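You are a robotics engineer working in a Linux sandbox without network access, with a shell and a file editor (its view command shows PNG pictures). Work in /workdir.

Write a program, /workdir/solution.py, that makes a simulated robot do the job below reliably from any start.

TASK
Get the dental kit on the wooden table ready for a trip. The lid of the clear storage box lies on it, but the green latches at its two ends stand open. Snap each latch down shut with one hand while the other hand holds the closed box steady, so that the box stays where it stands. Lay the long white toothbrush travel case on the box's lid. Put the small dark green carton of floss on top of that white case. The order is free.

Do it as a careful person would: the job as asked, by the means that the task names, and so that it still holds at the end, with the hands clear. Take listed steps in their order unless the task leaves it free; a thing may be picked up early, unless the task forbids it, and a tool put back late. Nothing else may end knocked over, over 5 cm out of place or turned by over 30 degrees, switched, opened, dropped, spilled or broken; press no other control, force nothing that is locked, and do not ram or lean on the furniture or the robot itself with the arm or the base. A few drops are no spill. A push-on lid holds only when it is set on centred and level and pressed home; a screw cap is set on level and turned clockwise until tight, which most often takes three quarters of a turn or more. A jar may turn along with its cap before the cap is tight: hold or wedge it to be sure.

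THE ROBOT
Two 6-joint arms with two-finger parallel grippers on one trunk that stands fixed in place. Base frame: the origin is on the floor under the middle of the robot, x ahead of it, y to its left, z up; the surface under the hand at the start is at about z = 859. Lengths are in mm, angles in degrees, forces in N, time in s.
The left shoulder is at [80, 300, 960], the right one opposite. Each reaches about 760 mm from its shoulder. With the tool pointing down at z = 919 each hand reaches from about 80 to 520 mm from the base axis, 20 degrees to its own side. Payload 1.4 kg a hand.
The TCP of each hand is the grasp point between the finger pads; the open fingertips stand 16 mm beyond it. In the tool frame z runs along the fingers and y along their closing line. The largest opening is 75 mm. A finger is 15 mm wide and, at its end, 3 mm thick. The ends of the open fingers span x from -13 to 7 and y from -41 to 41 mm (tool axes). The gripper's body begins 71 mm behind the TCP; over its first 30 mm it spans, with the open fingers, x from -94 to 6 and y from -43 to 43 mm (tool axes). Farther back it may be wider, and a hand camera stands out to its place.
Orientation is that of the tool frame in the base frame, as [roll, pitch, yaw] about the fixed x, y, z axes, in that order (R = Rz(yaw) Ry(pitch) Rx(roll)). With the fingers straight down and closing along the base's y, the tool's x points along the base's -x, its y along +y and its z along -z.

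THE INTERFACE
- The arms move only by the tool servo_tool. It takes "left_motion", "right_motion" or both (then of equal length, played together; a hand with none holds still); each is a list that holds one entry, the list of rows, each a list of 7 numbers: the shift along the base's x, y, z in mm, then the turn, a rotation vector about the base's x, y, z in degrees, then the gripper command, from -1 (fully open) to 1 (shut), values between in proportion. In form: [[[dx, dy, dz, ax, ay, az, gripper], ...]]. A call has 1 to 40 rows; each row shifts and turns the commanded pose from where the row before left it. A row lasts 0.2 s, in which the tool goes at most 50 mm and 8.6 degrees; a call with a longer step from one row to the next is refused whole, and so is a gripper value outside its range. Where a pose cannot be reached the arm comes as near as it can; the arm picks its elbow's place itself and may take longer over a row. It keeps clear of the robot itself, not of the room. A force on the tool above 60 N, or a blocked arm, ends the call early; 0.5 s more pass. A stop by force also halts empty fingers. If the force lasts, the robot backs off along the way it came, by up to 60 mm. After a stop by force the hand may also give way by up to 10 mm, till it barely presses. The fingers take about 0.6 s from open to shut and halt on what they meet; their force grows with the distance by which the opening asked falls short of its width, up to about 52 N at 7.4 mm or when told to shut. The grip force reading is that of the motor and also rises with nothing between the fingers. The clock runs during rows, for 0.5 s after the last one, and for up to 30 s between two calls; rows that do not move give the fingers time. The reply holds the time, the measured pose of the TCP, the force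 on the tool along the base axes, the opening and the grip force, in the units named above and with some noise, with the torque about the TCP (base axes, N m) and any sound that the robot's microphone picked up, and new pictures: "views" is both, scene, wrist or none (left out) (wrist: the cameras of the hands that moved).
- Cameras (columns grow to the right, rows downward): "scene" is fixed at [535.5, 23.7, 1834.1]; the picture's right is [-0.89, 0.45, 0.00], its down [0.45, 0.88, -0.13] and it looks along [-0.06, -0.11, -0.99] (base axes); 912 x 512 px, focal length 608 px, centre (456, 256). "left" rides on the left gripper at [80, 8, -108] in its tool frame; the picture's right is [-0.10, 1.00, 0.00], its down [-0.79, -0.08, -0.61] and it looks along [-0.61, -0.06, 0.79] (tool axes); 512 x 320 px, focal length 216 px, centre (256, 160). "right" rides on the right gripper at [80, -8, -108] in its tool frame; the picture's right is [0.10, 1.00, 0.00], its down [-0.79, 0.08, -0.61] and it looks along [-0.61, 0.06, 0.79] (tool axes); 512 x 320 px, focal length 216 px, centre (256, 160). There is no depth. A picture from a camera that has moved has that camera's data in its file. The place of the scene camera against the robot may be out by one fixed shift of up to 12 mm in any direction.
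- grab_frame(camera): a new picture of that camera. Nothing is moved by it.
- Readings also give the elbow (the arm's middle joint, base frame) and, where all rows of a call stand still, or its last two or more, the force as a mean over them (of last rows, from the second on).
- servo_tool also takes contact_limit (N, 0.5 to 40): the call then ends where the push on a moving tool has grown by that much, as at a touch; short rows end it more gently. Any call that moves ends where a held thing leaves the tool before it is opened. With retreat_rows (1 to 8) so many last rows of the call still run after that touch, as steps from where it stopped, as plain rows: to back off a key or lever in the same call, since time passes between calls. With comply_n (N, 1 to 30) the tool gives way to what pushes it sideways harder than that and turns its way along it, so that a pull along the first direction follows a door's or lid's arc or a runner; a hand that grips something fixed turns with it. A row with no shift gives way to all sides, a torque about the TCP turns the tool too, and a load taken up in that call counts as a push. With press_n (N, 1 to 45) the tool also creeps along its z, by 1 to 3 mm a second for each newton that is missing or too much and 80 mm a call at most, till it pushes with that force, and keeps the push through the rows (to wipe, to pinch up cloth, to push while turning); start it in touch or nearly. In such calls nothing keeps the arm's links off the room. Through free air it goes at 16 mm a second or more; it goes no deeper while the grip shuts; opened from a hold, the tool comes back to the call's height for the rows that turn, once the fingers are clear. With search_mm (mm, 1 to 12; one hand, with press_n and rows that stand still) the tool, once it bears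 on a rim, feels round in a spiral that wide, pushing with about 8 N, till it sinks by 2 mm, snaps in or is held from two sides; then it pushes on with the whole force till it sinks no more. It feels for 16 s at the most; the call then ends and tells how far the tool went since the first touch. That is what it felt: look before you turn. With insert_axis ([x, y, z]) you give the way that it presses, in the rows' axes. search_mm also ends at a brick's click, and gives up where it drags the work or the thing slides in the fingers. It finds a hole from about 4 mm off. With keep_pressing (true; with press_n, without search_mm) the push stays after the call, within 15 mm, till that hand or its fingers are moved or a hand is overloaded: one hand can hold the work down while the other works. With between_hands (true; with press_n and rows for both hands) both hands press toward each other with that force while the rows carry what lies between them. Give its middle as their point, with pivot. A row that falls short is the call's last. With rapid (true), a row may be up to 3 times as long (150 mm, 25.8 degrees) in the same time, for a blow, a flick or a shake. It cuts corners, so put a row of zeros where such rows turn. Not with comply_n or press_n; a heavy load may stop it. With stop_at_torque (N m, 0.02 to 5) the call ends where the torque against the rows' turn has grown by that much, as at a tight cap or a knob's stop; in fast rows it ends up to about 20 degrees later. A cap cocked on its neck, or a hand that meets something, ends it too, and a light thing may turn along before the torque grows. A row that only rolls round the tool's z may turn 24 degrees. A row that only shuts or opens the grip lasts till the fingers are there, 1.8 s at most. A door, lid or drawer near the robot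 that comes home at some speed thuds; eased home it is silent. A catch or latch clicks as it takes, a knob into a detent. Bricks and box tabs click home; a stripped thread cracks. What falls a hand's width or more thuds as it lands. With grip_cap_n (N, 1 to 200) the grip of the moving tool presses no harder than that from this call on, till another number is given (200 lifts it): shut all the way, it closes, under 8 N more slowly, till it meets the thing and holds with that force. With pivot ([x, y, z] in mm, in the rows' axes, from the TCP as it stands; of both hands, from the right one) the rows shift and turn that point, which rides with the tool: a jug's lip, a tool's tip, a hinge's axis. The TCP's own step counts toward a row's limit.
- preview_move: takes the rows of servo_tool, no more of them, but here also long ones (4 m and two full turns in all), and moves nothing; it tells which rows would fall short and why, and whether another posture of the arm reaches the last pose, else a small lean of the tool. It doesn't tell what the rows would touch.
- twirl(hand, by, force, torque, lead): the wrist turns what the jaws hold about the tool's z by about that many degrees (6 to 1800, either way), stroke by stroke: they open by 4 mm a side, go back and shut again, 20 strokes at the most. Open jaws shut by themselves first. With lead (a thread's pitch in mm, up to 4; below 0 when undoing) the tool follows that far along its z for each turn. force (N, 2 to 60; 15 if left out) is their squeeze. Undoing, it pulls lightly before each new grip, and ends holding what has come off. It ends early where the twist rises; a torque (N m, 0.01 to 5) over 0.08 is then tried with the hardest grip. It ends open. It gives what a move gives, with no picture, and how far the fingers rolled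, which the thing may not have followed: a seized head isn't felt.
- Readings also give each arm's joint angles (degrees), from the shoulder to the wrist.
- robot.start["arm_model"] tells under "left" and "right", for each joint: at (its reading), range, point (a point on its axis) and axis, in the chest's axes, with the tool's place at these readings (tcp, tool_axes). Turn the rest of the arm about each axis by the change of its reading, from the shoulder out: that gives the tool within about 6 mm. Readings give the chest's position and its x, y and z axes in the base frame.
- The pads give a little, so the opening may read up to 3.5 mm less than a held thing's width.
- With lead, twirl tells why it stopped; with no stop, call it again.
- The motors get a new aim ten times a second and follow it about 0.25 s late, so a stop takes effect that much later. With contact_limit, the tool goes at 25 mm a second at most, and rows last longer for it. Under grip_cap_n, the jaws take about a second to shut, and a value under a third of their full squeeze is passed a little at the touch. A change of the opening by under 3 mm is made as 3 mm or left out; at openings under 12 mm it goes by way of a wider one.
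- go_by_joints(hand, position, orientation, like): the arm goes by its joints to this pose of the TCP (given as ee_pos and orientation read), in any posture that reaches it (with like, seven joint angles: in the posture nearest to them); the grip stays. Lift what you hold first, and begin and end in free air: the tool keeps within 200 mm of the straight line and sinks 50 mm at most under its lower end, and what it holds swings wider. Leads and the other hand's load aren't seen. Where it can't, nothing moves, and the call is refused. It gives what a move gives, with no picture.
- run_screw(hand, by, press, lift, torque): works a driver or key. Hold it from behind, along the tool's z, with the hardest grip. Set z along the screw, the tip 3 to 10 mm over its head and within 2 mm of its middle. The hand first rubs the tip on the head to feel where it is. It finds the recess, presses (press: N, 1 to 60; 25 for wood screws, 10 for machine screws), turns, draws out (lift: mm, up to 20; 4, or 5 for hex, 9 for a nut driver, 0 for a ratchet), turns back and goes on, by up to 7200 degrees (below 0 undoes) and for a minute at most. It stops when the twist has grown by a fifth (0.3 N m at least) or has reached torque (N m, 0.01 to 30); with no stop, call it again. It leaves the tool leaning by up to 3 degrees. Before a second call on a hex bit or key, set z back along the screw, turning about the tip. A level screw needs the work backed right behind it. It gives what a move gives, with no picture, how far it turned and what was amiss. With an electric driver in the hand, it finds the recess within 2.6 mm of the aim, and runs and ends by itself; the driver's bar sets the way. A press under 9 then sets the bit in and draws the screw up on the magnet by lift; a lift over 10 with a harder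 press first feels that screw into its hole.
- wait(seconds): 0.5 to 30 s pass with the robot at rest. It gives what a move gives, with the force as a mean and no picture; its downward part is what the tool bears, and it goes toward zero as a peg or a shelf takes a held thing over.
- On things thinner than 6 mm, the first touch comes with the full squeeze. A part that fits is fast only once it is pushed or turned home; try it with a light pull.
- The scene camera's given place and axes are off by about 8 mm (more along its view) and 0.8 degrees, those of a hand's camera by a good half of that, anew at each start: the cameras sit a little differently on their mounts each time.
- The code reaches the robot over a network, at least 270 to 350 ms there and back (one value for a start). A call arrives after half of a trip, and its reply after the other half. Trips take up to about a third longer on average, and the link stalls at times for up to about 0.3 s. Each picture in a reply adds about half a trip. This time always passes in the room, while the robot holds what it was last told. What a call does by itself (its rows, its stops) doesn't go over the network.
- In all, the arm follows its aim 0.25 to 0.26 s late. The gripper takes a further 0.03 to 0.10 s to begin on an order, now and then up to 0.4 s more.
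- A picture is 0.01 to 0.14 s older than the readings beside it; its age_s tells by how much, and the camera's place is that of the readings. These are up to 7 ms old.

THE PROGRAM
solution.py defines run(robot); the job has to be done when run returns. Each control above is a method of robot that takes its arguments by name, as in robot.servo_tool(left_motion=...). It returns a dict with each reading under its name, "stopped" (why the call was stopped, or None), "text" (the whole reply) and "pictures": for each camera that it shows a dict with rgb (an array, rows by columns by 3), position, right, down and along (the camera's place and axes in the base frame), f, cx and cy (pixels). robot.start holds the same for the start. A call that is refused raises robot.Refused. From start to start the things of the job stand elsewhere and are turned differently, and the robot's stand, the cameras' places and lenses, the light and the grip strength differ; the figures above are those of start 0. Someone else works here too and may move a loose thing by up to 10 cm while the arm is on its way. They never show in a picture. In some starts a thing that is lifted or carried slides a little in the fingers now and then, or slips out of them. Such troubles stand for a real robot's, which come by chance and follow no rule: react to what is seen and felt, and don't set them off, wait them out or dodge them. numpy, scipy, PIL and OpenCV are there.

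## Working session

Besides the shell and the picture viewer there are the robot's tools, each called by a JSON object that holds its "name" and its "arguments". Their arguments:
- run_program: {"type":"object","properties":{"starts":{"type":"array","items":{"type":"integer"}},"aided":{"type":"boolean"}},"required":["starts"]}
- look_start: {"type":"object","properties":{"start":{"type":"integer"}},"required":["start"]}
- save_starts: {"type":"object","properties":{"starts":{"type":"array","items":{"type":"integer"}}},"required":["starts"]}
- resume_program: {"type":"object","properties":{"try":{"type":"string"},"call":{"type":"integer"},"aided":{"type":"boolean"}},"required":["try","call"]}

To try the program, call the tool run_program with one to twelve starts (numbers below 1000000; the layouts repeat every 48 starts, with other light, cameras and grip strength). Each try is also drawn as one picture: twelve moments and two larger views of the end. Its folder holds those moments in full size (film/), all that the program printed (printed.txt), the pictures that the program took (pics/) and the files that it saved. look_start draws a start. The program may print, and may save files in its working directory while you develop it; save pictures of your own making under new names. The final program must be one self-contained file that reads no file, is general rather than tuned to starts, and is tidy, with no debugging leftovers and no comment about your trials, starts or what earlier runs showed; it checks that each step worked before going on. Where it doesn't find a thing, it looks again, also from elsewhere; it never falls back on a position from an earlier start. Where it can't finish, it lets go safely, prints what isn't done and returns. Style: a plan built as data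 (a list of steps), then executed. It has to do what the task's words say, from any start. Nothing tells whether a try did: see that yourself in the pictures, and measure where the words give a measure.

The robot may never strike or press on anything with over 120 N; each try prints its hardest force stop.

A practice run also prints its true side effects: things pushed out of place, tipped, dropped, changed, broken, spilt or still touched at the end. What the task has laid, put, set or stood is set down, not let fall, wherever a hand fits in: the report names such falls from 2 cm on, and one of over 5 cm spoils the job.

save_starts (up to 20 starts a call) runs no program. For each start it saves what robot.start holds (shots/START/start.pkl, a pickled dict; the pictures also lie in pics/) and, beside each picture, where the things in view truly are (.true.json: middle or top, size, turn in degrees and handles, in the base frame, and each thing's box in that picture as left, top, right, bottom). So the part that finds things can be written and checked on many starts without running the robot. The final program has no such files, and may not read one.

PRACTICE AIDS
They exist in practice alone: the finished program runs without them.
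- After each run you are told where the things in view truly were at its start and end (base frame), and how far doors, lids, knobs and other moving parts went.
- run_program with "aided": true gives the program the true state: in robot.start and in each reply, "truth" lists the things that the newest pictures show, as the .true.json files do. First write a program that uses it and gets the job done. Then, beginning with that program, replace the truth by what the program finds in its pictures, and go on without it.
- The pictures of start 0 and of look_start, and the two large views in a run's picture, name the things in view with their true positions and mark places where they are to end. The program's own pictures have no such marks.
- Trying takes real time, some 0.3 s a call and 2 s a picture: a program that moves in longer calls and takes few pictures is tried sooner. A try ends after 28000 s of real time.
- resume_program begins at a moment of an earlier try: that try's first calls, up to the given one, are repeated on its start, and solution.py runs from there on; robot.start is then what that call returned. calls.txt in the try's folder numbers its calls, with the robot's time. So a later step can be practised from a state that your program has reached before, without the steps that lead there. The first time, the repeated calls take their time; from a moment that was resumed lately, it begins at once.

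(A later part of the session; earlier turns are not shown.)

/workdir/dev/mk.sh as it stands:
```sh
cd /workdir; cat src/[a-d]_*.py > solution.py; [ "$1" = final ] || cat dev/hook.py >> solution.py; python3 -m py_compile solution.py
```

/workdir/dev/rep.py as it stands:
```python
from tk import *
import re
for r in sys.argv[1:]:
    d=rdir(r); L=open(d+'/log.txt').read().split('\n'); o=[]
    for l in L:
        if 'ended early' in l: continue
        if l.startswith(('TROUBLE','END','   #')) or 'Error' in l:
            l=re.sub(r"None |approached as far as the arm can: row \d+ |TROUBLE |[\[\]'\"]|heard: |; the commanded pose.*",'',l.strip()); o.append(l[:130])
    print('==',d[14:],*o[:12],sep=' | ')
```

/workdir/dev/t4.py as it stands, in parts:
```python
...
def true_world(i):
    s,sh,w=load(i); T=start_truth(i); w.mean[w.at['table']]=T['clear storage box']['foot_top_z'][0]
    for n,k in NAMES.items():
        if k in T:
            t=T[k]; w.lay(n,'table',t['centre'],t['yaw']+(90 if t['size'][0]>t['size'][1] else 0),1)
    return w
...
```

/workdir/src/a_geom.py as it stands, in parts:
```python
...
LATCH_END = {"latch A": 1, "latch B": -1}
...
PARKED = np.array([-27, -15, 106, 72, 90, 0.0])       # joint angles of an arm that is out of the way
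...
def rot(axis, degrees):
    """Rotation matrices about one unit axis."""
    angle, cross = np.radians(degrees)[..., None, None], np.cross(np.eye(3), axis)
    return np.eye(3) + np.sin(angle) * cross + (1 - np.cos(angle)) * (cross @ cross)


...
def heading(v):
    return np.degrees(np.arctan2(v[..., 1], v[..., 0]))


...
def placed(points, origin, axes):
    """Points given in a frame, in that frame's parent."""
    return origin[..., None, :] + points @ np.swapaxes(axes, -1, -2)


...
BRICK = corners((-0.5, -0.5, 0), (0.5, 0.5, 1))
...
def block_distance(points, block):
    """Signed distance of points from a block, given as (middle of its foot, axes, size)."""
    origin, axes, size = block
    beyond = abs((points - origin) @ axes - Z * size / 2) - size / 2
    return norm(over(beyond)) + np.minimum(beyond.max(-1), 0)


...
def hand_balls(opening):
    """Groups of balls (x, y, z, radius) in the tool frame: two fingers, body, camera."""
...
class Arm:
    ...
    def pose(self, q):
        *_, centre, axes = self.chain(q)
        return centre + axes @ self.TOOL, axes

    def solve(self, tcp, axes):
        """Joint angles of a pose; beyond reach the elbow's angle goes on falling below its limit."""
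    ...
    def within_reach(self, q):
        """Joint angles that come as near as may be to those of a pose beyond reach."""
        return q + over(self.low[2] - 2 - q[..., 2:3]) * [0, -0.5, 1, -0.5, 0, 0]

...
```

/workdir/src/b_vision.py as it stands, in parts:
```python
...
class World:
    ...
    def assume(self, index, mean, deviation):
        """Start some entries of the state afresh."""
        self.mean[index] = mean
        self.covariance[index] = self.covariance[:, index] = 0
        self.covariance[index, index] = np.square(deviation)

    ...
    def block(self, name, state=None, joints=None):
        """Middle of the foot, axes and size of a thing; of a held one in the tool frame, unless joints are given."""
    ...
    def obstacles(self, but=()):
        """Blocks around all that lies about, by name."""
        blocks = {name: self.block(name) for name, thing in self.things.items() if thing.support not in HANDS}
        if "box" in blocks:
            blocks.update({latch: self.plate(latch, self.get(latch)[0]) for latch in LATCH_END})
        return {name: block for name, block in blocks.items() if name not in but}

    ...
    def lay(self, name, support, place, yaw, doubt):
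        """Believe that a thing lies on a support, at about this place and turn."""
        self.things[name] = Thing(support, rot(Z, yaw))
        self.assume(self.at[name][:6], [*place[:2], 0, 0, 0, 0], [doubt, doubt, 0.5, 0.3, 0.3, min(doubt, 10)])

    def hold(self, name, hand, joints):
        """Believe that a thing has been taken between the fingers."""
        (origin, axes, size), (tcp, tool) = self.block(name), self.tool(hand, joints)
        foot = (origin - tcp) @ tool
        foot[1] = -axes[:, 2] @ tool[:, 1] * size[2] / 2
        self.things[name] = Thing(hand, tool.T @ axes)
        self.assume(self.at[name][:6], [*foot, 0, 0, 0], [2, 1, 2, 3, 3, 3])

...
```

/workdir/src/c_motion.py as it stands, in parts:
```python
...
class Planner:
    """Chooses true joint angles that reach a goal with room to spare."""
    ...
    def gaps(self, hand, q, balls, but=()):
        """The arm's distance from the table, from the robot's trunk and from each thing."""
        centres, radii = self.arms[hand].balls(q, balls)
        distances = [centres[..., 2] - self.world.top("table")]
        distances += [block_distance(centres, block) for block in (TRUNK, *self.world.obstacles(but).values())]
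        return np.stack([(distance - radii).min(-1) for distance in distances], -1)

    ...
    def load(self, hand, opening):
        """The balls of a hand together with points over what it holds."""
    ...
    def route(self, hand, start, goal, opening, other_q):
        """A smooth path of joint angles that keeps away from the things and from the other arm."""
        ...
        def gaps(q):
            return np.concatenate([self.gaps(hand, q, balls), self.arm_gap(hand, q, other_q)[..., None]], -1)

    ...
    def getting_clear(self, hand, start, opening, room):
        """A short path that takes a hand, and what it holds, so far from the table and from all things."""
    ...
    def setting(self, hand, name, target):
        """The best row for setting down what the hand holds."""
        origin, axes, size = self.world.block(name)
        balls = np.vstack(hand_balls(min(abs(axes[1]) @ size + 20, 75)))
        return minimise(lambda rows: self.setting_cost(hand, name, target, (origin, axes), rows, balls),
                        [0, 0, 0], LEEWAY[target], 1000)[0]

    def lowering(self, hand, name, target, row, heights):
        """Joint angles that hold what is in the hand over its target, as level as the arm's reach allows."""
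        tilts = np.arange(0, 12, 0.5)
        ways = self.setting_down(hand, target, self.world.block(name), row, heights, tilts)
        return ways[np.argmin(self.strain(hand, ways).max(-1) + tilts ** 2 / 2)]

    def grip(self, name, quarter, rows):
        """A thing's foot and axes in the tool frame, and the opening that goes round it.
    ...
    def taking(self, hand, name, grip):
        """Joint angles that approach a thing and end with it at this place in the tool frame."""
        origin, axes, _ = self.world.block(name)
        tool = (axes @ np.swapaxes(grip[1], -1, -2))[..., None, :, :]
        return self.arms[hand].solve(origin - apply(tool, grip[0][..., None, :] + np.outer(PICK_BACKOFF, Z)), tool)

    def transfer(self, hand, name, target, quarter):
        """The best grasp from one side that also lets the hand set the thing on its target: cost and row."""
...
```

```bash
cd /workdir/dev; sed -n 1,25p t4.py | cut -c1-200; cat > t88.py <<'EOF'
import os; os.environ['OMP_NUM_THREADS']=os.environ['OPENBLAS_NUM_THREADS']='1'
from t4 import *
from multiprocessing import Pool
def near(w,n):
    o,A,s=w.block(n); pts=placed(np.vstack([BRICK*s*[a,b,1] for a in(1,0) for b in(0,.25,.5,.75,1)]),o,A)
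    return min(block_distance(pts,b).min() for b in w.obstacles((n,)).values())
def one(seed):
    rng=np.random.default_rng(seed); i=seed%36
    w=true_world(i); P=Planner(w); o=[]
    for l in LATCH_END: w.assume(w.at[l],0,2)
    for n,tg in(('case','box'),('floss','case')):
        o0,A0,s=w.block(n)
        for _ in range(200):
            w.lay(n,'table',o0+rot(Z,rng.uniform(0,360))@X*rng.uniform(30,100),heading(A0[:,0])+rng.uniform(-15,15),1)
            if 5<near(w,n)<40: break
        origin=w.block(n)[0]; nr=near(w,n)
        if nr<5: w.lay(n,'table',o0,heading(A0[:,0]),1)
        ways=[(h,q) for h,arm in w.arms.items() for q in range(4) if s[1-q%2]<60 and arm.side*origin[1]<120]
        (c,r),h,q=min(((P.transfer(h,n,tg,q),h,q) for h,q in ways),key=lambda x:x[0][0])
        g,op=P.grip(n,q,r); Q=P.taking(h,n,g); B=np.vstack(hand_balls(op)); G=[P.gaps(h,Q,B,(n,))[:,1:].min()]
        try:
            G.append(P.gaps(h,P.route(h,PARKED,Q[0],0,PARKED),P.load(h,0)).min())
            w.hold(n,h,{h:Q[2]}); L=P.load(h,s[1-q%2]); tcp,A=w.arms[h].pose(Q[2]); up=w.arms[h].within_reach(w.arms[h].solve(tcp+12*Z,A))
            p=P.getting_clear(h,up,s[1-q%2],40); G+=[P.gaps(h,p,L).min(),P.gaps(h,p[-1],L).min()]
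            row=P.setting(h,n,tg); goal=P.lowering(h,n,tg,row,(35,))[0]
            G.append(P.gaps(h,P.route(h,p[-1],goal,s[1-q%2],PARKED),L).min()); e=''
        except Trouble as t: e=str(t); row=r[4:]
        if e or c>100 or G[0]<6 or G[1]<10 or G[2]<8 or G[-1]<20: o.append('%d %s near%.0f c%.0f %s %s %s'%(seed,n[:2],nr,c,r[:4].round().astype(int).tolist(),np.round(G).astype(int).tolist(),e))
        b=w.block(tg); w.lay(n,tg,b[0]+b[1][:,:2]@row[:2],heading(b[1][:,0])+row[2],1)
    return o
print(*sum(Pool(2).map(one,range(int(sys.argv[1]))),[]),sep='\n')
EOF
time python3 t88.py 72
```

```text
from tk import *
def true_world(i):
    s,sh,w=load(i); T=start_truth(i); w.mean[w.at['table']]=T['clear storage box']['foot_top_z'][0]
    for n,k in NAMES.items():
        if k in T:
            t=T[k]; w.lay(n,'table',t['centre'],t['yaw']+(90 if t['size'][0]>t['size'][1] else 0),1)
    return w
if __name__=='__main__':
  for i in map(int,sys.argv[2:]) if len(sys.argv)>2 else range(36):
    w=true_world(i); P=Planner(w); o=[]; t=time.time()
    if 'l' in sys.argv[1]:
      for l in LATCH_END:
        (c,pu),h,f=min(((P.latch_push(h,l,f),h,f) for h in HANDS for f in(0,1,-1)),key=lambda x:x[0][0]); hg=w.hinge(l); q=P.latch_stroke(h,l,f,pu)
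        if c>4:o.append('%s %s f%d c%.0f s%.0f z%s x%s q%s'%(hg[0][:2].astype(int),h[0],f,c,pu[3],(np.degrees(np.arcsin(leaning(pu)[:,2]@hg[1]))).astype(int),(np.degrees(np.arcsin(leaning(pu)[:,0]@hg[
        if c>4:o.append(P.gaps(h,q[-1],np.vstack(hand_balls(75*abs(f)))).astype(int)); o.append(q[:,2].astype(int))
    if 't' in sys.argv[1]:
      for n,tg,h in(('case','box','right'),('floss','case','left')):
        (c,r),q=min(((P.transfer(h,n,tg,q),q) for q in((1,3) if n=='case' else range(4))),key=lambda x:x[0][0])
        o.append('%s c%.0f q%d %s'%(n,c,q,r.round().astype(int)))
        b=w.block(tg); w.lay(n,tg,b[0]+b[1][:,:2]@r[4:6],heading(b[1][:,0])+r[6],1)
    print(i,*o,'%.0fs'%(time.time()-t),flush=True)
Still running in the background as job /tmp/bash_jobs.1000/32809bb5be70 (pid 12901).
```

```bash
tail -n +22 /tmp/bash_jobs.1000/32809bb5be70/stdout; cat /tmp/bash_jobs.1000/32809bb5be70/stderr
```

```text
23 ca near7 c123 [-40, 14, 8, 23] [10, 45, 14, 39, 32] 
24 fl near9 c124 [-33, -16, -2, 4] [10, 32, 18, 36, 32] 
37 ca near9 c153 [-48, -16, -18, -26] [60, 39, 21, 38, 32] 
40 ca near17 c102 [-44, 3, 20, 15] [10, 10, 19, 39, 32] 
45 ca near13 c124 [-27, 14, 3, 58] [11, 56, 19, 39, 32] 
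60 ca near10 c123 [-21, 12, -10, 58] [9, 44, 8, 39, 32] 
62 fl near26 c58 [-42, 0, 0, -3] [5, 65, 19, 39, 32] 

real	10m26.173s
user	20m25.626s
sys	0m8.172s
```

```bash
cd /workdir/dev; sh mk.sh
```

```text
(no output)
```

{"name": "run_program", "arguments": {"starts": [126,131,144,145,146,147,148,149,151,152], "aided": true}}

```text
start 126: the program ran to its end; ended at 314 s after 128 calls; force stops 0; side effects: none; picture: runs/059_start126/film.png
truly, at the start (base frame, mm): clear storage box middle [490.0, 71.0, 900.0], turned -129.0 degrees; clear box front latch middle [382.0, 163.0, 947.0], turned to 90.0 degrees (shut 0.0, open 90.0); clear box back latch middle [603.0, -13.0, 947.0], turned to 90.0 degrees (shut 0.0, open 90.0); toothbrush travel case middle [601.0, -187.0, 881.0], turned -117.0 degrees; clear box lid middle [490.0, 71.0, 940.0], turned -129.0 degrees; mint floss pack middle [507.0, 263.0, 874.0], turned 146.0 degrees; whitening strips box middle [426.0, 103.0, 884.0], turned -129.0 degrees; toothbrush middle [518.0, 87.0, 907.0], turned -129.0 degrees; guest towel middle [618.0, -470.0, 865.0], its own corners [[367.0, -303.0, 865.0], [350.0, -594.0, 868.0], [851.0, -628.0, 865.0], [868.0, -337.0, 866.0]], 100% lying open; floss picks box middle [521.0, 46.0, 884.0], turned -129.0 degrees; throat lozenges pack middle [698.0, 266.0, 886.0], turned 178.0 degrees; cotton scarf middle [659.0, 578.0, 865.0], its own corners [[415.0, 842.0, 865.0], [402.0, 346.0, 867.0], [901.0, 319.0, 865.0], [914.0, 815.0, 866.0]], 100% lying open; battery tester middle [779.0, -177.0, 876.0], turned -100.0 degrees; rechargeable battery middle [766.0, 131.0, 875.0], turned -96.0 degrees; rechargeable battery middle [765.0, 100.0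, 875.0], turned -92.0 degrees; rechargeable battery middle [764.0, 69.0, 875.0], turned -88.0 degrees
truly, at the end (base frame, mm): clear storage box middle [492.0, 72.0, 900.0], turned -129.0 degrees; clear box front latch middle [391.0, 160.0, 928.0], turned to -0.0 degrees (shut 0.0, open 90.0); clear box back latch middle [598.0, -8.0, 928.0], turned to -0.0 degrees (shut 0.0, open 90.0); toothbrush travel case middle [485.0, 74.0, 963.0], turned -97.0 degrees; clear box lid middle [492.0, 72.0, 940.0], turned -129.0 degrees; mint floss pack middle [480.0, 74.0, 989.0], turned 168.0 degrees; whitening strips box middle [428.0, 105.0, 884.0], turned -129.0 degrees; guest towel middle [618.0, -470.0, 865.0], its own corners [[367.0, -303.0, 865.0], [350.0, -594.0, 868.0], [851.0, -628.0, 865.0], [868.0, -337.0, 866.0]], 100% lying open; toothbrush middle [520.0, 88.0, 907.0], turned -129.0 degrees
truly, parts that move: clear box front latch turns from 0 (shut) to 90 (open) degrees: 90 at the start, 0 to 90 on the way, -0 at the end; clear box back latch turns from 0 (shut) to 90 (open) degrees: 90 at the start, -0 to 90 on the way, -0 at the end; battery tester button slides from 0 (shut) to 2 (open) mm: -0 at the start, -0 to -0 on the way, -0 at the end

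start 131: the program ran to its end; ended at 596 s after 231 calls; force stops 0; side effects: none; picture: runs/059_start131/film.png
truly, at the start (base frame, mm): clear storage box middle [483.0, 90.0, 890.0], turned -99.0 degrees; clear box front latch middle [344.0, 118.0, 937.0], turned to 90.0 degrees (shut 0.0, open 90.0); clear box back latch middle [623.0, 72.0, 937.0], turned to 90.0 degrees (shut 0.0, open 90.0); toothbrush travel case middle [497.0, -179.0, 871.0], turned -157.0 degrees; clear box lid middle [483.0, 90.0, 931.0], turned -99.0 degrees; mint floss pack middle [384.0, 228.0, 865.0], turned 87.0 degrees; throat lozenges pack middle [476.0, 276.0, 875.0], turned -178.0 degrees; toothbrush middle [499.0, 118.0, 898.0], turned -99.0 degrees; whitening strips box middle [411.0, 87.0, 874.0], turned -99.0 degrees; floss picks box middle [522.0, 83.0, 874.0], turned -99.0 degrees; guest towel middle [596.0, -459.0, 856.0], its own corners [[334.0, -311.0, 856.0], [338.0, -603.0, 859.0], [840.0, -600.0, 856.0], [836.0, -308.0, 857.0]], 100% lying open; cotton scarf middle [559.0, 589.0, 856.0], its own corners [[296.0, 834.0, 856.0], [320.0, 338.0, 858.0], [820.0, 349.0, 856.0], [796.0, 845.0, 856.0]], 100% lying open; rechargeable battery middle [700.0, 151.0, 866.0], turned -92.0 degrees; battery tester button middle [719.0, -168.0, 875.0], slid to -0.0 (shut 0.0, open 2.0); rechargeable battery middle [701.0, 120.0, 866.0], turned -88.0 degrees; rechargeable battery middle [702.0, 89.0, 866.0], turned -84.0 degrees
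truly, at the end (base frame, mm): clear storage box middle [480.0, 91.0, 890.0], turned -100.0 degrees; clear box front latch middle [350.0, 118.0, 919.0], turned to -0.0 degrees (shut 0.0, open 90.0); clear box back latch middle [612.0, 74.0, 919.0], turned to -0.0 degrees (shut 0.0, open 90.0); toothbrush travel case middle [524.0, -114.0, 871.0], turned -169.0 degrees; clear box lid middle [480.0, 91.0, 931.0], turned -100.0 degrees; mint floss pack middle [384.0, 228.0, 865.0], turned 87.0 degrees; throat lozenges pack middle [476.0, 276.0, 875.0], turned -178.0 degrees; whitening strips box middle [409.0, 88.0, 874.0], turned -100.0 degrees; guest towel middle [596.0, -459.0, 856.0], its own corners [[334.0, -311.0, 856.0], [338.0, -603.0, 859.0], [840.0, -600.0, 856.0], [836.0, -308.0, 857.0]], 100% lying open; toothbrush middle [497.0, 119.0, 898.0], turned -100.0 degrees; cotton scarf middle [559.0, 589.0, 856.0], its own corners [[296.0, 834.0, 856.0], [320.0, 338.0, 858.0], [820.0, 349.0, 856.0], [796.0, 845.0, 856.0]], 100% lying open; floss picks box middle [520.0, 84.0, 874.0], turned -100.0 degrees
truly, parts that move: clear box front latch turns from 0 (shut) to 90 (open) degrees: 90 at the start, 0 to 90 on the way, -0 at the end; clear box back latch turns from 0 (shut) to 90 (open) degrees: 90 at the start, -0 to 90 on the way, -0 at the end; battery tester button slides from 0 (shut) to 2 (open) mm: -0 at the start, -0 to -0 on the way, -0 at the end
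Not done: lay the toothbrush case on the lid (the case is not seen where it was)
Not done: put the floss on the case (the case is not in its place)
Not done: take the hands clear and check the result (the case is not on the box)

start 144: the program ran to its end; ended at 280 s after 108 calls; force stops 0; side effects: none; picture: runs/059_start144/film.png
truly, at the start (base frame, mm): clear storage box middle [530.0, -64.0, 894.0], turned -166.0 degrees; clear box front latch middle [501.0, 75.0, 941.0], turned to 90.0 degrees (shut 0.0, open 90.0); clear box back latch middle [568.0, -200.0, 941.0], turned to 90.0 degrees (shut 0.0, open 90.0); toothbrush travel case middle [553.0, -347.0, 875.0], turned 84.0 degrees; clear box lid middle [530.0, -64.0, 935.0], turned -166.0 degrees; mint floss pack middle [471.0, 200.0, 868.0], turned -138.0 degrees; floss picks box middle [539.0, -103.0, 878.0], turned -166.0 degrees; toothbrush middle [562.0, -69.0, 901.0], turned -166.0 degrees; throat lozenges pack middle [620.0, 112.0, 878.0], turned 173.0 degrees; whitening strips box middle [499.0, 0.0, 878.0], turned -166.0 degrees; guest towel middle [588.0, -559.0, 859.0], its own corners [[351.0, -373.0, 860.0], [311.0, -662.0, 862.0], [808.0, -734.0, 860.0], [848.0, -445.0, 860.0]], 100% lying open; battery tester button middle [753.0, -289.0, 879.0], slid to -0.0 (shut 0.0, open 2.0); cotton scarf middle [708.0, 484.0, 859.0], its own corners [[485.0, 765.0, 860.0], [434.0, 271.0, 861.0], [929.0, 207.0, 860.0], [980.0, 701.0, 860.0]], 100% lying open; battery tester middle [771.0, -279.0, 870.0], turned -105.0 degrees; rechargeable battery middle [763.0, -125.0, 870.0], turned -93.0 degrees; rechargeable battery middle [767.0, -94.0, 870.0], turned -97.0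 degrees
truly, at the end (base frame, mm): clear storage box middle [530.0, -64.0, 894.0], turned -166.0 degrees; clear box front latch middle [504.0, 66.0, 922.0], turned to -0.0 degrees (shut 0.0, open 90.0); clear box back latch middle [566.0, -192.0, 922.0], turned to -0.0 degrees (shut 0.0, open 90.0); toothbrush travel case middle [525.0, -65.0, 956.0], turned 178.0 degrees; clear box lid middle [530.0, -64.0, 935.0], turned -166.0 degrees; mint floss pack middle [520.0, -61.0, 981.0], turned 113.0 degrees; guest towel middle [588.0, -559.0, 859.0], its own corners [[351.0, -373.0, 860.0], [311.0, -662.0, 862.0], [808.0, -734.0, 860.0], [848.0, -445.0, 860.0]], 100% lying open; floss picks box middle [539.0, -103.0, 878.0], turned -166.0 degrees
truly, parts that move: clear box front latch turns from 0 (shut) to 90 (open) degrees: 90 at the start, -0 to 90 on the way, -0 at the end; clear box back latch turns from 0 (shut) to 90 (open) degrees: 90 at the start, -0 to 90 on the way, -0 at the end; battery tester button slides from 0 (shut) to 2 (open) mm: -0 at the start, -0 to -0 on the way, -0 at the end

start 145: the program ran to its end; ended at 347 s after 139 calls; force stops 0; side effects: none; picture: runs/059_start145/film.png
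truly, at the start (base frame, mm): clear storage box middle [603.0, 62.0, 893.0], turned -175.0 degrees; clear box front latch middle [596.0, 203.0, 940.0], turned to 90.0 degrees (shut 0.0, open 90.0); clear box back latch middle [621.0, -79.0, 940.0], turned to 90.0 degrees (shut 0.0, open 90.0); toothbrush travel case middle [713.0, -183.0, 874.0], turned -14.0 degrees; clear box lid middle [603.0, 62.0, 934.0], turned -175.0 degrees; mint floss pack middle [448.0, 179.0, 867.0], turned -176.0 degrees; whitening strips box middle [582.0, 130.0, 877.0], turned -175.0 degrees; throat lozenges pack middle [654.0, 277.0, 879.0], turned -175.0 degrees; guest towel middle [699.0, -460.0, 859.0], its own corners [[429.0, -327.0, 859.0], [450.0, -618.0, 861.0], [951.0, -587.0, 859.0], [930.0, -296.0, 860.0]], 100% lying open; toothbrush middle [634.0, 53.0, 901.0], turned -175.0 degrees; floss picks box middle [607.0, 22.0, 877.0], turned -175.0 degrees; cotton scarf middle [604.0, 585.0, 858.0], its own corners [[328.0, 815.0, 859.0], [379.0, 321.0, 860.0], [877.0, 359.0, 859.0], [826.0, 853.0, 859.0]], 100% lying open; rechargeable battery middle [769.0, 155.0, 869.0], turned -89.0 degrees; rechargeable battery middle [771.0, 124.0, 869.0], turned -85.0 degrees; battery tester button middle [806.0, -162.0, 878.0], slid to -0.0 (shut 0.0, open 2.0); rechargeable battery middle [774.0, 93.0, 869.0], turned -81.0 degrees
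truly, at the end (base frame, mm): clear storage box middle [604.0, 62.0, 893.0], turned -175.0 degrees; clear box front latch middle [598.0, 195.0, 921.0], turned to -0.0 degrees (shut 0.0, open 90.0); clear box back latch middle [620.0, -71.0, 921.0], turned to -0.0 degrees (shut 0.0, open 90.0); toothbrush travel case middle [586.0, 61.0, 955.0], turned -5.0 degrees; clear box lid middle [604.0, 62.0, 934.0], turned -175.0 degrees; mint floss pack middle [583.0, 59.0, 981.0], turned 128.0 degrees; cotton scarf middle [604.0, 585.0, 858.0], its own corners [[328.0, 815.0, 859.0], [379.0, 321.0, 860.0], [877.0, 359.0, 859.0], [826.0, 853.0, 859.0]], 100% lying open; throat lozenges pack middle [654.0, 277.0, 879.0], turned -175.0 degrees
truly, parts that move: clear box front latch turns from 0 (shut) to 90 (open) degrees: 90 at the start, -0 to 90 on the way, -0 at the end; clear box back latch turns from 0 (shut) to 90 (open) degrees: 90 at the start, -0 to 90 on the way, -0 at the end; battery tester button slides from 0 (shut) to 2 (open) mm: -0 at the start, -0 to -0 on the way, -0 at the end

start 146: the program ran to its end; ended at 419 s after 160 calls; force stops 0; side effects: none; picture: runs/059_start146/film.png
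truly, at the start (base frame, mm): clear storage box middle [549.0, 41.0, 905.0], turned 175.0 degrees; clear box front latch middle [565.0, 182.0, 952.0], turned to 90.0 degrees (shut 0.0, open 90.0); clear box back latch middle [542.0, -100.0, 952.0], turned to 90.0 degrees (shut 0.0, open 90.0); toothbrush travel case middle [627.0, -166.0, 887.0], turned -108.0 degrees; clear box lid middle [549.0, 41.0, 946.0], turned 175.0 degrees; mint floss pack middle [486.0, 274.0, 879.0], turned 0.0 degrees; whitening strips box middle [540.0, 112.0, 889.0], turned 175.0 degrees; throat lozenges pack middle [648.0, 264.0, 891.0], turned 179.0 degrees; toothbrush middle [578.0, 27.0, 912.0], turned 175.0 degrees; floss picks box middle [546.0, 1.0, 889.0], turned 175.0 degrees; guest towel middle [632.0, -474.0, 870.0], its own corners [[378.0, -313.0, 871.0], [367.0, -604.0, 873.0], [868.0, -627.0, 871.0], [879.0, -335.0, 871.0]], 100% lying open; cotton scarf middle [649.0, 575.0, 870.0], its own corners [[399.0, 833.0, 871.0], [397.0, 337.0, 872.0], [897.0, 321.0, 871.0], [898.0, 818.0, 871.0]], 100% lying open; rechargeable battery middle [767.0, 130.0, 881.0], turned -95.0 degrees; rechargeable battery middle [766.0, 99.0, 881.0], turned -91.0 degrees; rechargeable battery middle [765.0, 68.0, 881.0], turned -87.0 degrees; battery dish middle [765.0, 52.0, 879.0], turned -91.0 degrees
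truly, at the end (base frame, mm): clear storage box middle [550.0, 41.0, 905.0], turned 175.0 degrees; clear box front latch middle [566.0, 173.0, 933.0], turned to -0.0 degrees (shut 0.0, open 90.0); clear box back latch middle [544.0, -92.0, 933.0], turned to -0.0 degrees (shut 0.0, open 90.0); toothbrush travel case middle [541.0, 36.0, 968.0], turned -42.0 degrees; clear box lid middle [550.0, 41.0, 946.0], turned 175.0 degrees; mint floss pack middle [539.0, 37.0, 994.0], turned 8.0 degrees; guest towel middle [632.0, -474.0, 870.0], its own corners [[378.0, -313.0, 871.0], [367.0, -604.0, 873.0], [868.0, -627.0, 871.0], [879.0, -335.0, 871.0]], 100% lying open; whitening strips box middle [541.0, 112.0, 889.0], turned 175.0 degrees; throat lozenges pack middle [648.0, 264.0, 891.0], turned 179.0 degrees
truly, parts that move: clear box front latch turns from 0 (shut) to 90 (open) degrees: 90 at the start, -0 to 90 on the way, -0 at the end; clear box back latch turns from 0 (shut) to 90 (open) degrees: 90 at the start, -0 to 90 on the way, -0 at the end; battery tester button slides from 0 (shut) to 2 (open) mm: -0 at the start, -0 to -0 on the way, -0 at the end

start 147: the program ran to its end; ended at 300 s after 117 calls; force stops 0; side effects: none; picture: runs/059_start147/film.png
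truly, at the start (base frame, mm): clear storage box middle [566.0, 60.0, 896.0], turned 139.0 degrees; clear box front latch middle [663.0, 164.0, 943.0], turned to 90.0 degrees (shut 0.0, open 90.0); clear box back latch middle [477.0, -50.0, 943.0], turned to 90.0 degrees (shut 0.0, open 90.0); toothbrush travel case middle [469.0, -220.0, 878.0], turned -133.0 degrees; clear box lid middle [566.0, 60.0, 937.0], turned 139.0 degrees; mint floss pack middle [501.0, 273.0, 870.0], turned -23.0 degrees; throat lozenges pack middle [601.0, 239.0, 882.0], turned 175.0 degrees; whitening strips box middle [601.0, 123.0, 880.0], turned 139.0 degrees; floss picks box middle [540.0, 30.0, 880.0], turned 139.0 degrees; guest towel middle [628.0, -505.0, 861.0], its own corners [[385.0, -327.0, 862.0], [355.0, -617.0, 864.0], [854.0, -673.0, 862.0], [884.0, -383.0, 862.0]], 100% lying open; toothbrush middle [581.0, 31.0, 903.0], turned 139.0 degrees; battery tester button middle [784.0, -230.0, 881.0], slid to -0.0 (shut 0.0, open 2.0); cotton scarf middle [715.0, 541.0, 861.0], its own corners [[483.0, 815.0, 862.0], [448.0, 319.0, 863.0], [945.0, 271.0, 862.0], [980.0, 766.0, 862.0]], 100% lying open; battery tester middle [802.0, -219.0, 872.0], turned -103.0 degrees
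truly, at the end (base frame, mm): clear storage box middle [569.0, 60.0, 896.0], turned 140.0 degrees; clear box front latch middle [659.0, 158.0, 924.0], turned to -0.0 degrees (shut 0.0, open 90.0); clear box back latch middle [487.0, -44.0, 924.0], turned to -0.0 degrees (shut 0.0, open 90.0); toothbrush travel case middle [565.0, 56.0, 959.0], turned -43.0 degrees; clear box lid middle [569.0, 60.0, 937.0], turned 140.0 degrees; mint floss pack middle [567.0, 57.0, 986.0], turned 11.0 degrees; throat lozenges pack middle [601.0, 239.0, 882.0], turned 175.0 degrees; guest towel middle [628.0, -505.0, 861.0], its own corners [[385.0, -327.0, 862.0], [355.0, -617.0, 864.0], [854.0, -673.0, 862.0], [884.0, -383.0, 862.0]], 100% lying open
truly, parts that move: clear box front latch turns from 0 (shut) to 90 (open) degrees: 90 at the start, -0 to 90 on the way, -0 at the end; clear box back latch turns from 0 (shut) to 90 (open) degrees: 90 at the start, -0 to 90 on the way, -0 at the end; battery tester button slides from 0 (shut) to 2 (open) mm: -0 at the start, -0 to -0 on the way, -0 at the end

start 148: the program ran to its end; ended at 269 s after 102 calls; force stops 0; side effects: none; picture: runs/059_start148/film.png
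truly, at the start (base frame, mm): clear storage box middle [552.0, 52.0, 901.0], turned 163.0 degrees; clear box front latch middle [599.0, 186.0, 948.0], turned to 90.0 degrees (shut 0.0, open 90.0); clear box back latch middle [515.0, -84.0, 948.0], turned to 90.0 degrees (shut 0.0, open 90.0); toothbrush travel case middle [491.0, -228.0, 882.0], turned 13.0 degrees; clear box lid middle [552.0, 52.0, 942.0], turned 163.0 degrees; mint floss pack middle [405.0, 143.0, 875.0], turned -23.0 degrees; throat lozenges pack middle [556.0, 235.0, 887.0], turned 176.0 degrees; whitening strips box middle [559.0, 123.0, 885.0], turned 163.0 degrees; guest towel middle [598.0, -509.0, 867.0], its own corners [[354.0, -333.0, 867.0], [326.0, -623.0, 869.0], [825.0, -674.0, 867.0], [853.0, -384.0, 868.0]], 100% lying open; floss picks box middle [540.0, 14.0, 885.0], turned 163.0 degrees; toothbrush middle [577.0, 32.0, 909.0], turned 163.0 degrees; cotton scarf middle [674.0, 538.0, 867.0], its own corners [[439.0, 810.0, 867.0], [410.0, 314.0, 868.0], [907.0, 271.0, 867.0], [937.0, 766.0, 867.0]], 100% lying open; battery tester middle [769.0, -221.0, 877.0], turned -102.0 degrees; rechargeable battery middle [755.0, -67.0, 877.0], turned -90.0 degrees; rechargeable battery middle [766.0, 87.0, 877.0], turned -98.0 degrees; rechargeable battery middle [764.0, 56.0, 877.0], turned -94.0 degrees
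truly, at the end (base frame, mm): clear storage box middle [554.0, 53.0, 901.0], turned 163.0 degrees; clear box front latch middle [599.0, 179.0, 929.0], turned to -0.0 degrees (shut 0.0, open 90.0); clear box back latch middle [519.0, -75.0, 929.0], turned to -0.0 degrees (shut 0.0, open 90.0); toothbrush travel case middle [539.0, 49.0, 964.0], turned -31.0 degrees; clear box lid middle [554.0, 53.0, 942.0], turned 163.0 degrees; mint floss pack middle [539.0, 51.0, 990.0], turned 15.0 degrees; throat lozenges pack middle [556.0, 235.0, 887.0], turned 176.0 degrees; guest towel middle [598.0, -509.0, 867.0], its own corners [[354.0, -333.0, 867.0], [326.0, -623.0, 869.0], [825.0, -674.0, 867.0], [853.0, -384.0, 868.0]], 100% lying open; whitening strips box middle [561.0, 124.0, 885.0], turned 163.0 degrees
truly, parts that move: clear box front latch turns from 0 (shut) to 90 (open) degrees: 90 at the start, -0 to 90 on the way, -0 at the end; clear box back latch turns from 0 (shut) to 90 (open) degrees: 90 at the start, -0 to 90 on the way, -0 at the end; battery tester button slides from 0 (shut) to 2 (open) mm: -0 at the start, -0 to -0 on the way, -0 at the end

start 149: the program ran to its end; ended at 299 s after 121 calls; force stops 0; side effects: none; picture: runs/059_start149/film.png
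truly, at the start (base frame, mm): clear storage box middle [494.0, -52.0, 902.0], turned -168.0 degrees; clear box front latch middle [469.0, 88.0, 949.0], turned to 90.0 degrees (shut 0.0, open 90.0); clear box back latch middle [529.0, -189.0, 949.0], turned to 90.0 degrees (shut 0.0, open 90.0); toothbrush travel case middle [451.0, -313.0, 883.0], turned 97.0 degrees; clear box lid middle [494.0, -52.0, 943.0], turned -168.0 degrees; mint floss pack middle [424.0, 200.0, 876.0], turned 107.0 degrees; throat lozenges pack middle [493.0, 174.0, 888.0], turned -178.0 degrees; floss picks box middle [502.0, -91.0, 886.0], turned -168.0 degrees; toothbrush middle [526.0, -57.0, 910.0], turned -168.0 degrees; whitening strips box middle [465.0, 14.0, 886.0], turned -168.0 degrees; cotton scarf middle [580.0, 488.0, 868.0], its own corners [[317.0, 732.0, 868.0], [342.0, 236.0, 869.0], [842.0, 249.0, 868.0], [816.0, 745.0, 868.0]], 100% lying open; guest towel middle [621.0, -560.0, 868.0], its own corners [[358.0, -413.0, 868.0], [364.0, -704.0, 870.0], [866.0, -699.0, 868.0], [861.0, -408.0, 869.0]], 100% lying open; battery tester button middle [743.0, -268.0, 887.0], slid to -0.0 (shut 0.0, open 2.0)
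truly, at the end (base frame, mm): clear storage box middle [491.0, -49.0, 902.0], turned -168.0 degrees; clear box front latch middle [469.0, 82.0, 930.0], turned to -0.0 degrees (shut 0.0, open 90.0); clear box back latch middle [523.0, -178.0, 930.0], turned to -0.0 degrees (shut 0.0, open 90.0); toothbrush travel case middle [487.0, -46.0, 965.0], turned 180.0 degrees; clear box lid middle [491.0, -49.0, 943.0], turned -168.0 degrees; mint floss pack middle [488.0, -42.0, 991.0], turned 83.0 degrees; throat lozenges pack middle [493.0, 174.0, 888.0], turned -178.0 degrees; cotton scarf middle [580.0, 488.0, 868.0], its own corners [[317.0, 732.0, 868.0], [342.0, 236.0, 869.0], [842.0, 249.0, 868.0], [816.0, 745.0, 868.0]], 100% lying open; floss picks box middle [499.0, -88.0, 886.0], turned -168.0 degrees; guest towel middle [621.0, -560.0, 868.0], its own corners [[358.0, -413.0, 868.0], [364.0, -704.0, 870.0], [866.0, -699.0, 868.0], [861.0, -408.0, 869.0]], 100% lying open; whitening strips box middle [462.0, 17.0, 886.0], turned -168.0 degrees; toothbrush middle [523.0, -54.0, 910.0], turned -168.0 degrees
truly, parts that move: clear box front latch turns from 0 (shut) to 90 (open) degrees: 90 at the start, -0 to 90 on the way, -0 at the end; clear box back latch turns from 0 (shut) to 90 (open) degrees: 90 at the start, -0 to 90 on the way, -0 at the end; battery tester button slides from 0 (shut) to 2 (open) mm: -0 at the start, -0 to -0 on the way, -0 at the end

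start 151: the program ran to its end; ended at 282 s after 105 calls; force stops 0; side effects: none; picture: runs/059_start151/film.png
truly, at the start (base frame, mm): clear storage box middle [516.0, 17.0, 900.0], turned 172.0 degrees; clear box front latch middle [542.0, 156.0, 947.0], turned to 90.0 degrees (shut 0.0, open 90.0); clear box back latch middle [501.0, -124.0, 947.0], turned to 90.0 degrees (shut 0.0, open 90.0); toothbrush travel case middle [448.0, -256.0, 882.0], turned 45.0 degrees; clear box lid middle [516.0, 17.0, 941.0], turned 172.0 degrees; mint floss pack middle [405.0, 172.0, 875.0], turned -128.0 degrees; whitening strips box middle [511.0, 88.0, 884.0], turned 172.0 degrees; throat lozenges pack middle [638.0, 176.0, 887.0], turned 174.0 degrees; cotton scarf middle [632.0, 489.0, 866.0], its own corners [[405.0, 767.0, 866.0], [361.0, 273.0, 868.0], [858.0, 216.0, 866.0], [901.0, 710.0, 866.0]], 100% lying open; guest towel middle [527.0, -555.0, 866.0], its own corners [[287.0, -373.0, 866.0], [252.0, -662.0, 869.0], [750.0, -727.0, 866.0], [785.0, -437.0, 867.0]], 100% lying open; toothbrush middle [544.0, 1.0, 908.0], turned 172.0 degrees; floss picks box middle [510.0, -23.0, 884.0], turned 172.0 degrees; battery tester button middle [688.0, -283.0, 885.0], slid to -0.0 (shut 0.0, open 2.0); battery tester middle [707.0, -272.0, 876.0], turned -104.0 degrees; rechargeable battery middle [712.0, 36.0, 876.0], turned -100.0 degrees; rechargeable battery middle [709.0, 5.0, 876.0], turned -96.0 degrees
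truly, at the end (base frame, mm): clear storage box middle [516.0, 16.0, 900.0], turned 172.0 degrees; clear box front latch middle [540.0, 147.0, 929.0], turned to -0.0 degrees (shut 0.0, open 90.0); clear box back latch middle [502.0, -117.0, 929.0], turned to -0.0 degrees (shut 0.0, open 90.0); toothbrush travel case middle [520.0, 14.0, 963.0], turned 165.0 degrees; clear box lid middle [516.0, 16.0, 941.0], turned 172.0 degrees; mint floss pack middle [520.0, 14.0, 990.0], turned 93.0 degrees; guest towel middle [527.0, -555.0, 866.0], its own corners [[287.0, -373.0, 866.0], [252.0, -662.0, 869.0], [750.0, -727.0, 866.0], [785.0, -437.0, 867.0]], 100% lying open; cotton scarf middle [632.0, 489.0, 866.0], its own corners [[405.0, 767.0, 866.0], [361.0, 273.0, 868.0], [858.0, 216.0, 866.0], [901.0, 710.0, 866.0]], 100% lying open; whitening strips box middle [511.0, 87.0, 884.0], turned 172.0 degrees
truly, parts that move: clear box front latch turns from 0 (shut) to 90 (open) degrees: 90 at the start, -0 to 90 on the way, -0 at the end; clear box back latch turns from 0 (shut) to 90 (open) degrees: 90 at the start, -0 to 90 on the way, -0 at the end; battery tester button slides from 0 (shut) to 2 (open) mm: -0 at the start, -0 to -0 on the way, -0 at the end

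start 152: the program ran to its end; ended at 280 s after 107 calls; force stops 0; side effects: none; picture: runs/059_start152/film.png
truly, at the start (base frame, mm): clear storage box middle [524.0, -66.0, 886.0], turned -140.0 degrees; clear box front latch middle [437.0, 46.0, 933.0], turned to 90.0 degrees (shut 0.0, open 90.0); clear box back latch middle [619.0, -171.0, 933.0], turned to 90.0 degrees (shut 0.0, open 90.0); toothbrush travel case middle [500.0, -278.0, 868.0], turned -96.0 degrees; clear box lid middle [524.0, -66.0, 927.0], turned -140.0 degrees; mint floss pack middle [450.0, 161.0, 861.0], turned -151.0 degrees; throat lozenges pack middle [628.0, 151.0, 873.0], turned 174.0 degrees; floss picks box middle [550.0, -97.0, 870.0], turned -140.0 degrees; whitening strips box middle [468.0, -22.0, 870.0], turned -140.0 degrees; toothbrush middle [555.0, -56.0, 894.0], turned -140.0 degrees; guest towel middle [600.0, -518.0, 852.0], its own corners [[362.0, -334.0, 852.0], [324.0, -623.0, 855.0], [821.0, -692.0, 852.0], [859.0, -402.0, 853.0]], 100% lying open; cotton scarf middle [714.0, 525.0, 852.0], its own corners [[489.0, 805.0, 852.0], [441.0, 311.0, 854.0], [937.0, 250.0, 852.0], [985.0, 744.0, 852.0]], 100% lying open
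truly, at the end (base frame, mm): clear storage box middle [525.0, -66.0, 886.0], turned -140.0 degrees; clear box front latch middle [444.0, 40.0, 914.0], turned to -0.0 degrees (shut 0.0, open 90.0); clear box back latch middle [614.0, -165.0, 914.0], turned to -0.0 degrees (shut 0.0, open 90.0); toothbrush travel case middle [520.0, -65.0, 949.0], turned -123.0 degrees; clear box lid middle [525.0, -66.0, 927.0], turned -140.0 degrees; mint floss pack middle [521.0, -62.0, 976.0], turned 145.0 degrees; guest towel middle [600.0, -518.0, 852.0], its own corners [[362.0, -334.0, 852.0], [324.0, -623.0, 855.0], [821.0, -692.0, 852.0], [859.0, -402.0, 853.0]], 100% lying open
truly, parts that move: clear box front latch turns from 0 (shut) to 90 (open) degrees: 90 at the start, -0 to 90 on the way, -0 at the end; clear box back latch turns from 0 (shut) to 90 (open) degrees: 90 at the start, -0 to 90 on the way, -0 at the end; battery tester button slides from 0 (shut) to 2 (open) mm: -0 at the start, -0 to -0 on the way, -0 at the end
```

```bash
cd /workdir/dev; python3 rep.py 059:{126,131,144,145,146,147,148,149,151,152}; grep -n -A34 -m1 "^put ('case'" ../runs/059_start131/log.txt | cut -c1-230 | sed 's/te[ !][0-9/]* //g'
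```

```text
== | 059_start126 | #33 click | #56 click | #74 stopped in row 5 (right hand): the held thing left the tool | END #128 cpu 51
== | 059_start131 | #34 click | #60 click | the case is not seen where it was #80 | #95 stopped in row 5 (right hand): the held thing left the tool | the case is not seen where it was #111 | the case is not seen where it was #123 | the case is not in its place #127 | the case is not in its place #129 | the case is not in its place #131 | the case is not in its place #133 | the case is not on the box #136 | the case is not on the box #139
== | 059_start144 | #31 click | #51 click | END #108 cpu 48
== | 059_start145 | #31 click | #52 click | the case is not squarely between the fingers #67 | the case is not squarely between the fingers #84 | END #139 cpu 60
== | 059_start146 | #31 click | #51 click | #92 stopped in row 4 (left hand): the held thing left the tool | END #160 cpu 98
== | 059_start147 | #35 click | #57 click | END #117 cpu 53
== | 059_start148 | #31 click | #52 click | END #102 cpu 51
== | 059_start149 | #31 click | #51 click | #68 stopped in row 4 (right hand): the held thing left the tool | END #121 cpu 54
== | 059_start151 | #32 click | #54 click | END #105 cpu 47
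== | 059_start152 | #32 click | #53 click | END #107 cpu 49
54:put ('case', 'box') #64 cpu 26
55-   plan ('right', 'case', 'box', 1) 52 [ 30.5  -4.5   0.7  13.9 -28.9 -11.2  -7.7]
56-   plan ('right', 'case', 'box', 3) 41 [-41.7   2.4   4.8  -2.9  -3.7   7.5  11.6]
57-   19 observe #68 right [['case']] [ 1.7 -0.6  1.6] fi 100/89/0 ca!5/5/0 ca!5/5/0 ca!5/5/0 ca!4/6/0 ca!5/5/0 ca!7/7/0 ca!56/78/7 
58-   20 find #68 right ['case'] [-0.   0.1  0.3] ca 92/88/2 ca 94/88/2 True
59-   plan ('left', 'case', 'box', 3) 87 [-40.6   3.6  17.9  18.4 -24.3  -3.7  -3.7]
60-   plan ('right', 'case', 'box', 1) 71 [ 22.   -7.5   5.2 -18.9 -33.   17.9 -12.2]
61-   plan ('right', 'case', 'box', 3) 78 [-36.3   4.4  13.9  22.8 -34.1   8.1  13.4]
62-   21 observe #71 right [['case']] [1.2 0.5 0.3] fi 100/87/0 ca 98/59/3 ca 100/59/1 ca!45/57/0 
63-   plan ('left', 'case', 'box', 3) 95 [-39.5   4.6  19.7  24.8 -13.9   7.8   1.8]
64-   plan ('right', 'case', 'box', 1) 85 [ -44.6   -6.2  -12.9   12.2  -24.3   18.2 -152.4]
65-   plan ('right', 'case', 'box', 3) 94 [ 24.4   8.8  -9.8   5.5 -16.7  18.9 -58.7]
66-   22 observe #74 right [['case']] [1.  0.5 0.4] fi 85/91/0 bo 83/23/5 ca 82/68/3 ca 83/66/1 ca 64/73/1 
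67-   go right #77 err [0.5 0.6 1.1] F [-1.9 -0.4  0.2]
68-   23 observe #78 right [['case']] [-1.8  0.7 -0.4] fi 86/90/0 bo!89/19/2 ca 88/49/1 ca 88/50/0 ca!50/48/4 
69-   go right #79 err [-0.3 -0.6 -1.4] F [ 0.7 -0.4  1.7]
70-   24 observe #80 right [['case']] [-0.7  0.2 -0.7] fi 82/85/0 ca!60/19/0 ca!58/20/1 ca!60/19/0 ca!57/20/0 ca!60/19/0 ca!34/24/1 ca!36/37/0 
71-   25 find #80 right ['case'] [0. 0. 0.] False
72-TROUBLE the case is not seen where it was #80
73-make_safe () #80 cpu 45
74-   go right #82 err [-0.3 -0.2  1.9] F [-4.3 -0.3 -1.5]
75-put ('case', 'box') #83 cpu 45
76-search ('case', 'box') #83 cpu 45
77-   26 observe #84 scene [{'lozenges', 'box', 'floss', 'tester', 'case'}]  bo 100/79/3 bo 100/78/3 lo 88/72/0 lo 89/72/0 fl 92/91/0 fl 94/92/0 ca 98/96/1 ca 98/96/0 
78-   plan ('left', 'case', 'box', 3) 95 [-39.3   4.3  19.4  25.8 -10.4  20.5   1.2]
79-   plan ('right', 'case', 'box', 1) 85 [ -44.9   -7.2  -12.6    1.3    7.1   21.5 -143.8]
80-   plan ('right', 'case', 'box', 3) 90 [-36.8   7.   15.4  30.2 -29.1   6.    6.7]
81-   27 observe #87 right [['case']] [ 1.4 -0.6  0.5] fi 87/91/0 bo!83/22/3 ca 89/61/1 ca 89/61/0 ca 66/71/0 
82-   go right #89 err [-0.7  0.  -0.2] F [ 0.8 -0.3  0. ]
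83-   28 observe #90 right [['case']] [-0.1 -0.1  0.2] fi 88/91/0 ca 84/50/1 ca 84/51/0 ca!50/46/4 
84-   go right #91 err [-0.5 -0.2 -1.1] F [-0.5 -0.7  1.2]
85-   29 observe #92 right [['case']] [-0.3  0.5  0.4] fi 82/86/0 ca 58/26/0 ca 62/26/0 ca 60/26/0 ca 58/26/0 ca 58/26/0 ca 66/27/0 ca!35/44/0 
86-   fingers 0 51.5 14.2
87-   width 51.5 14.2 #93
88-   go right #94 err [-1.1 -1.5 -5.5] F [ 1.9  0.7 -0.9]
```

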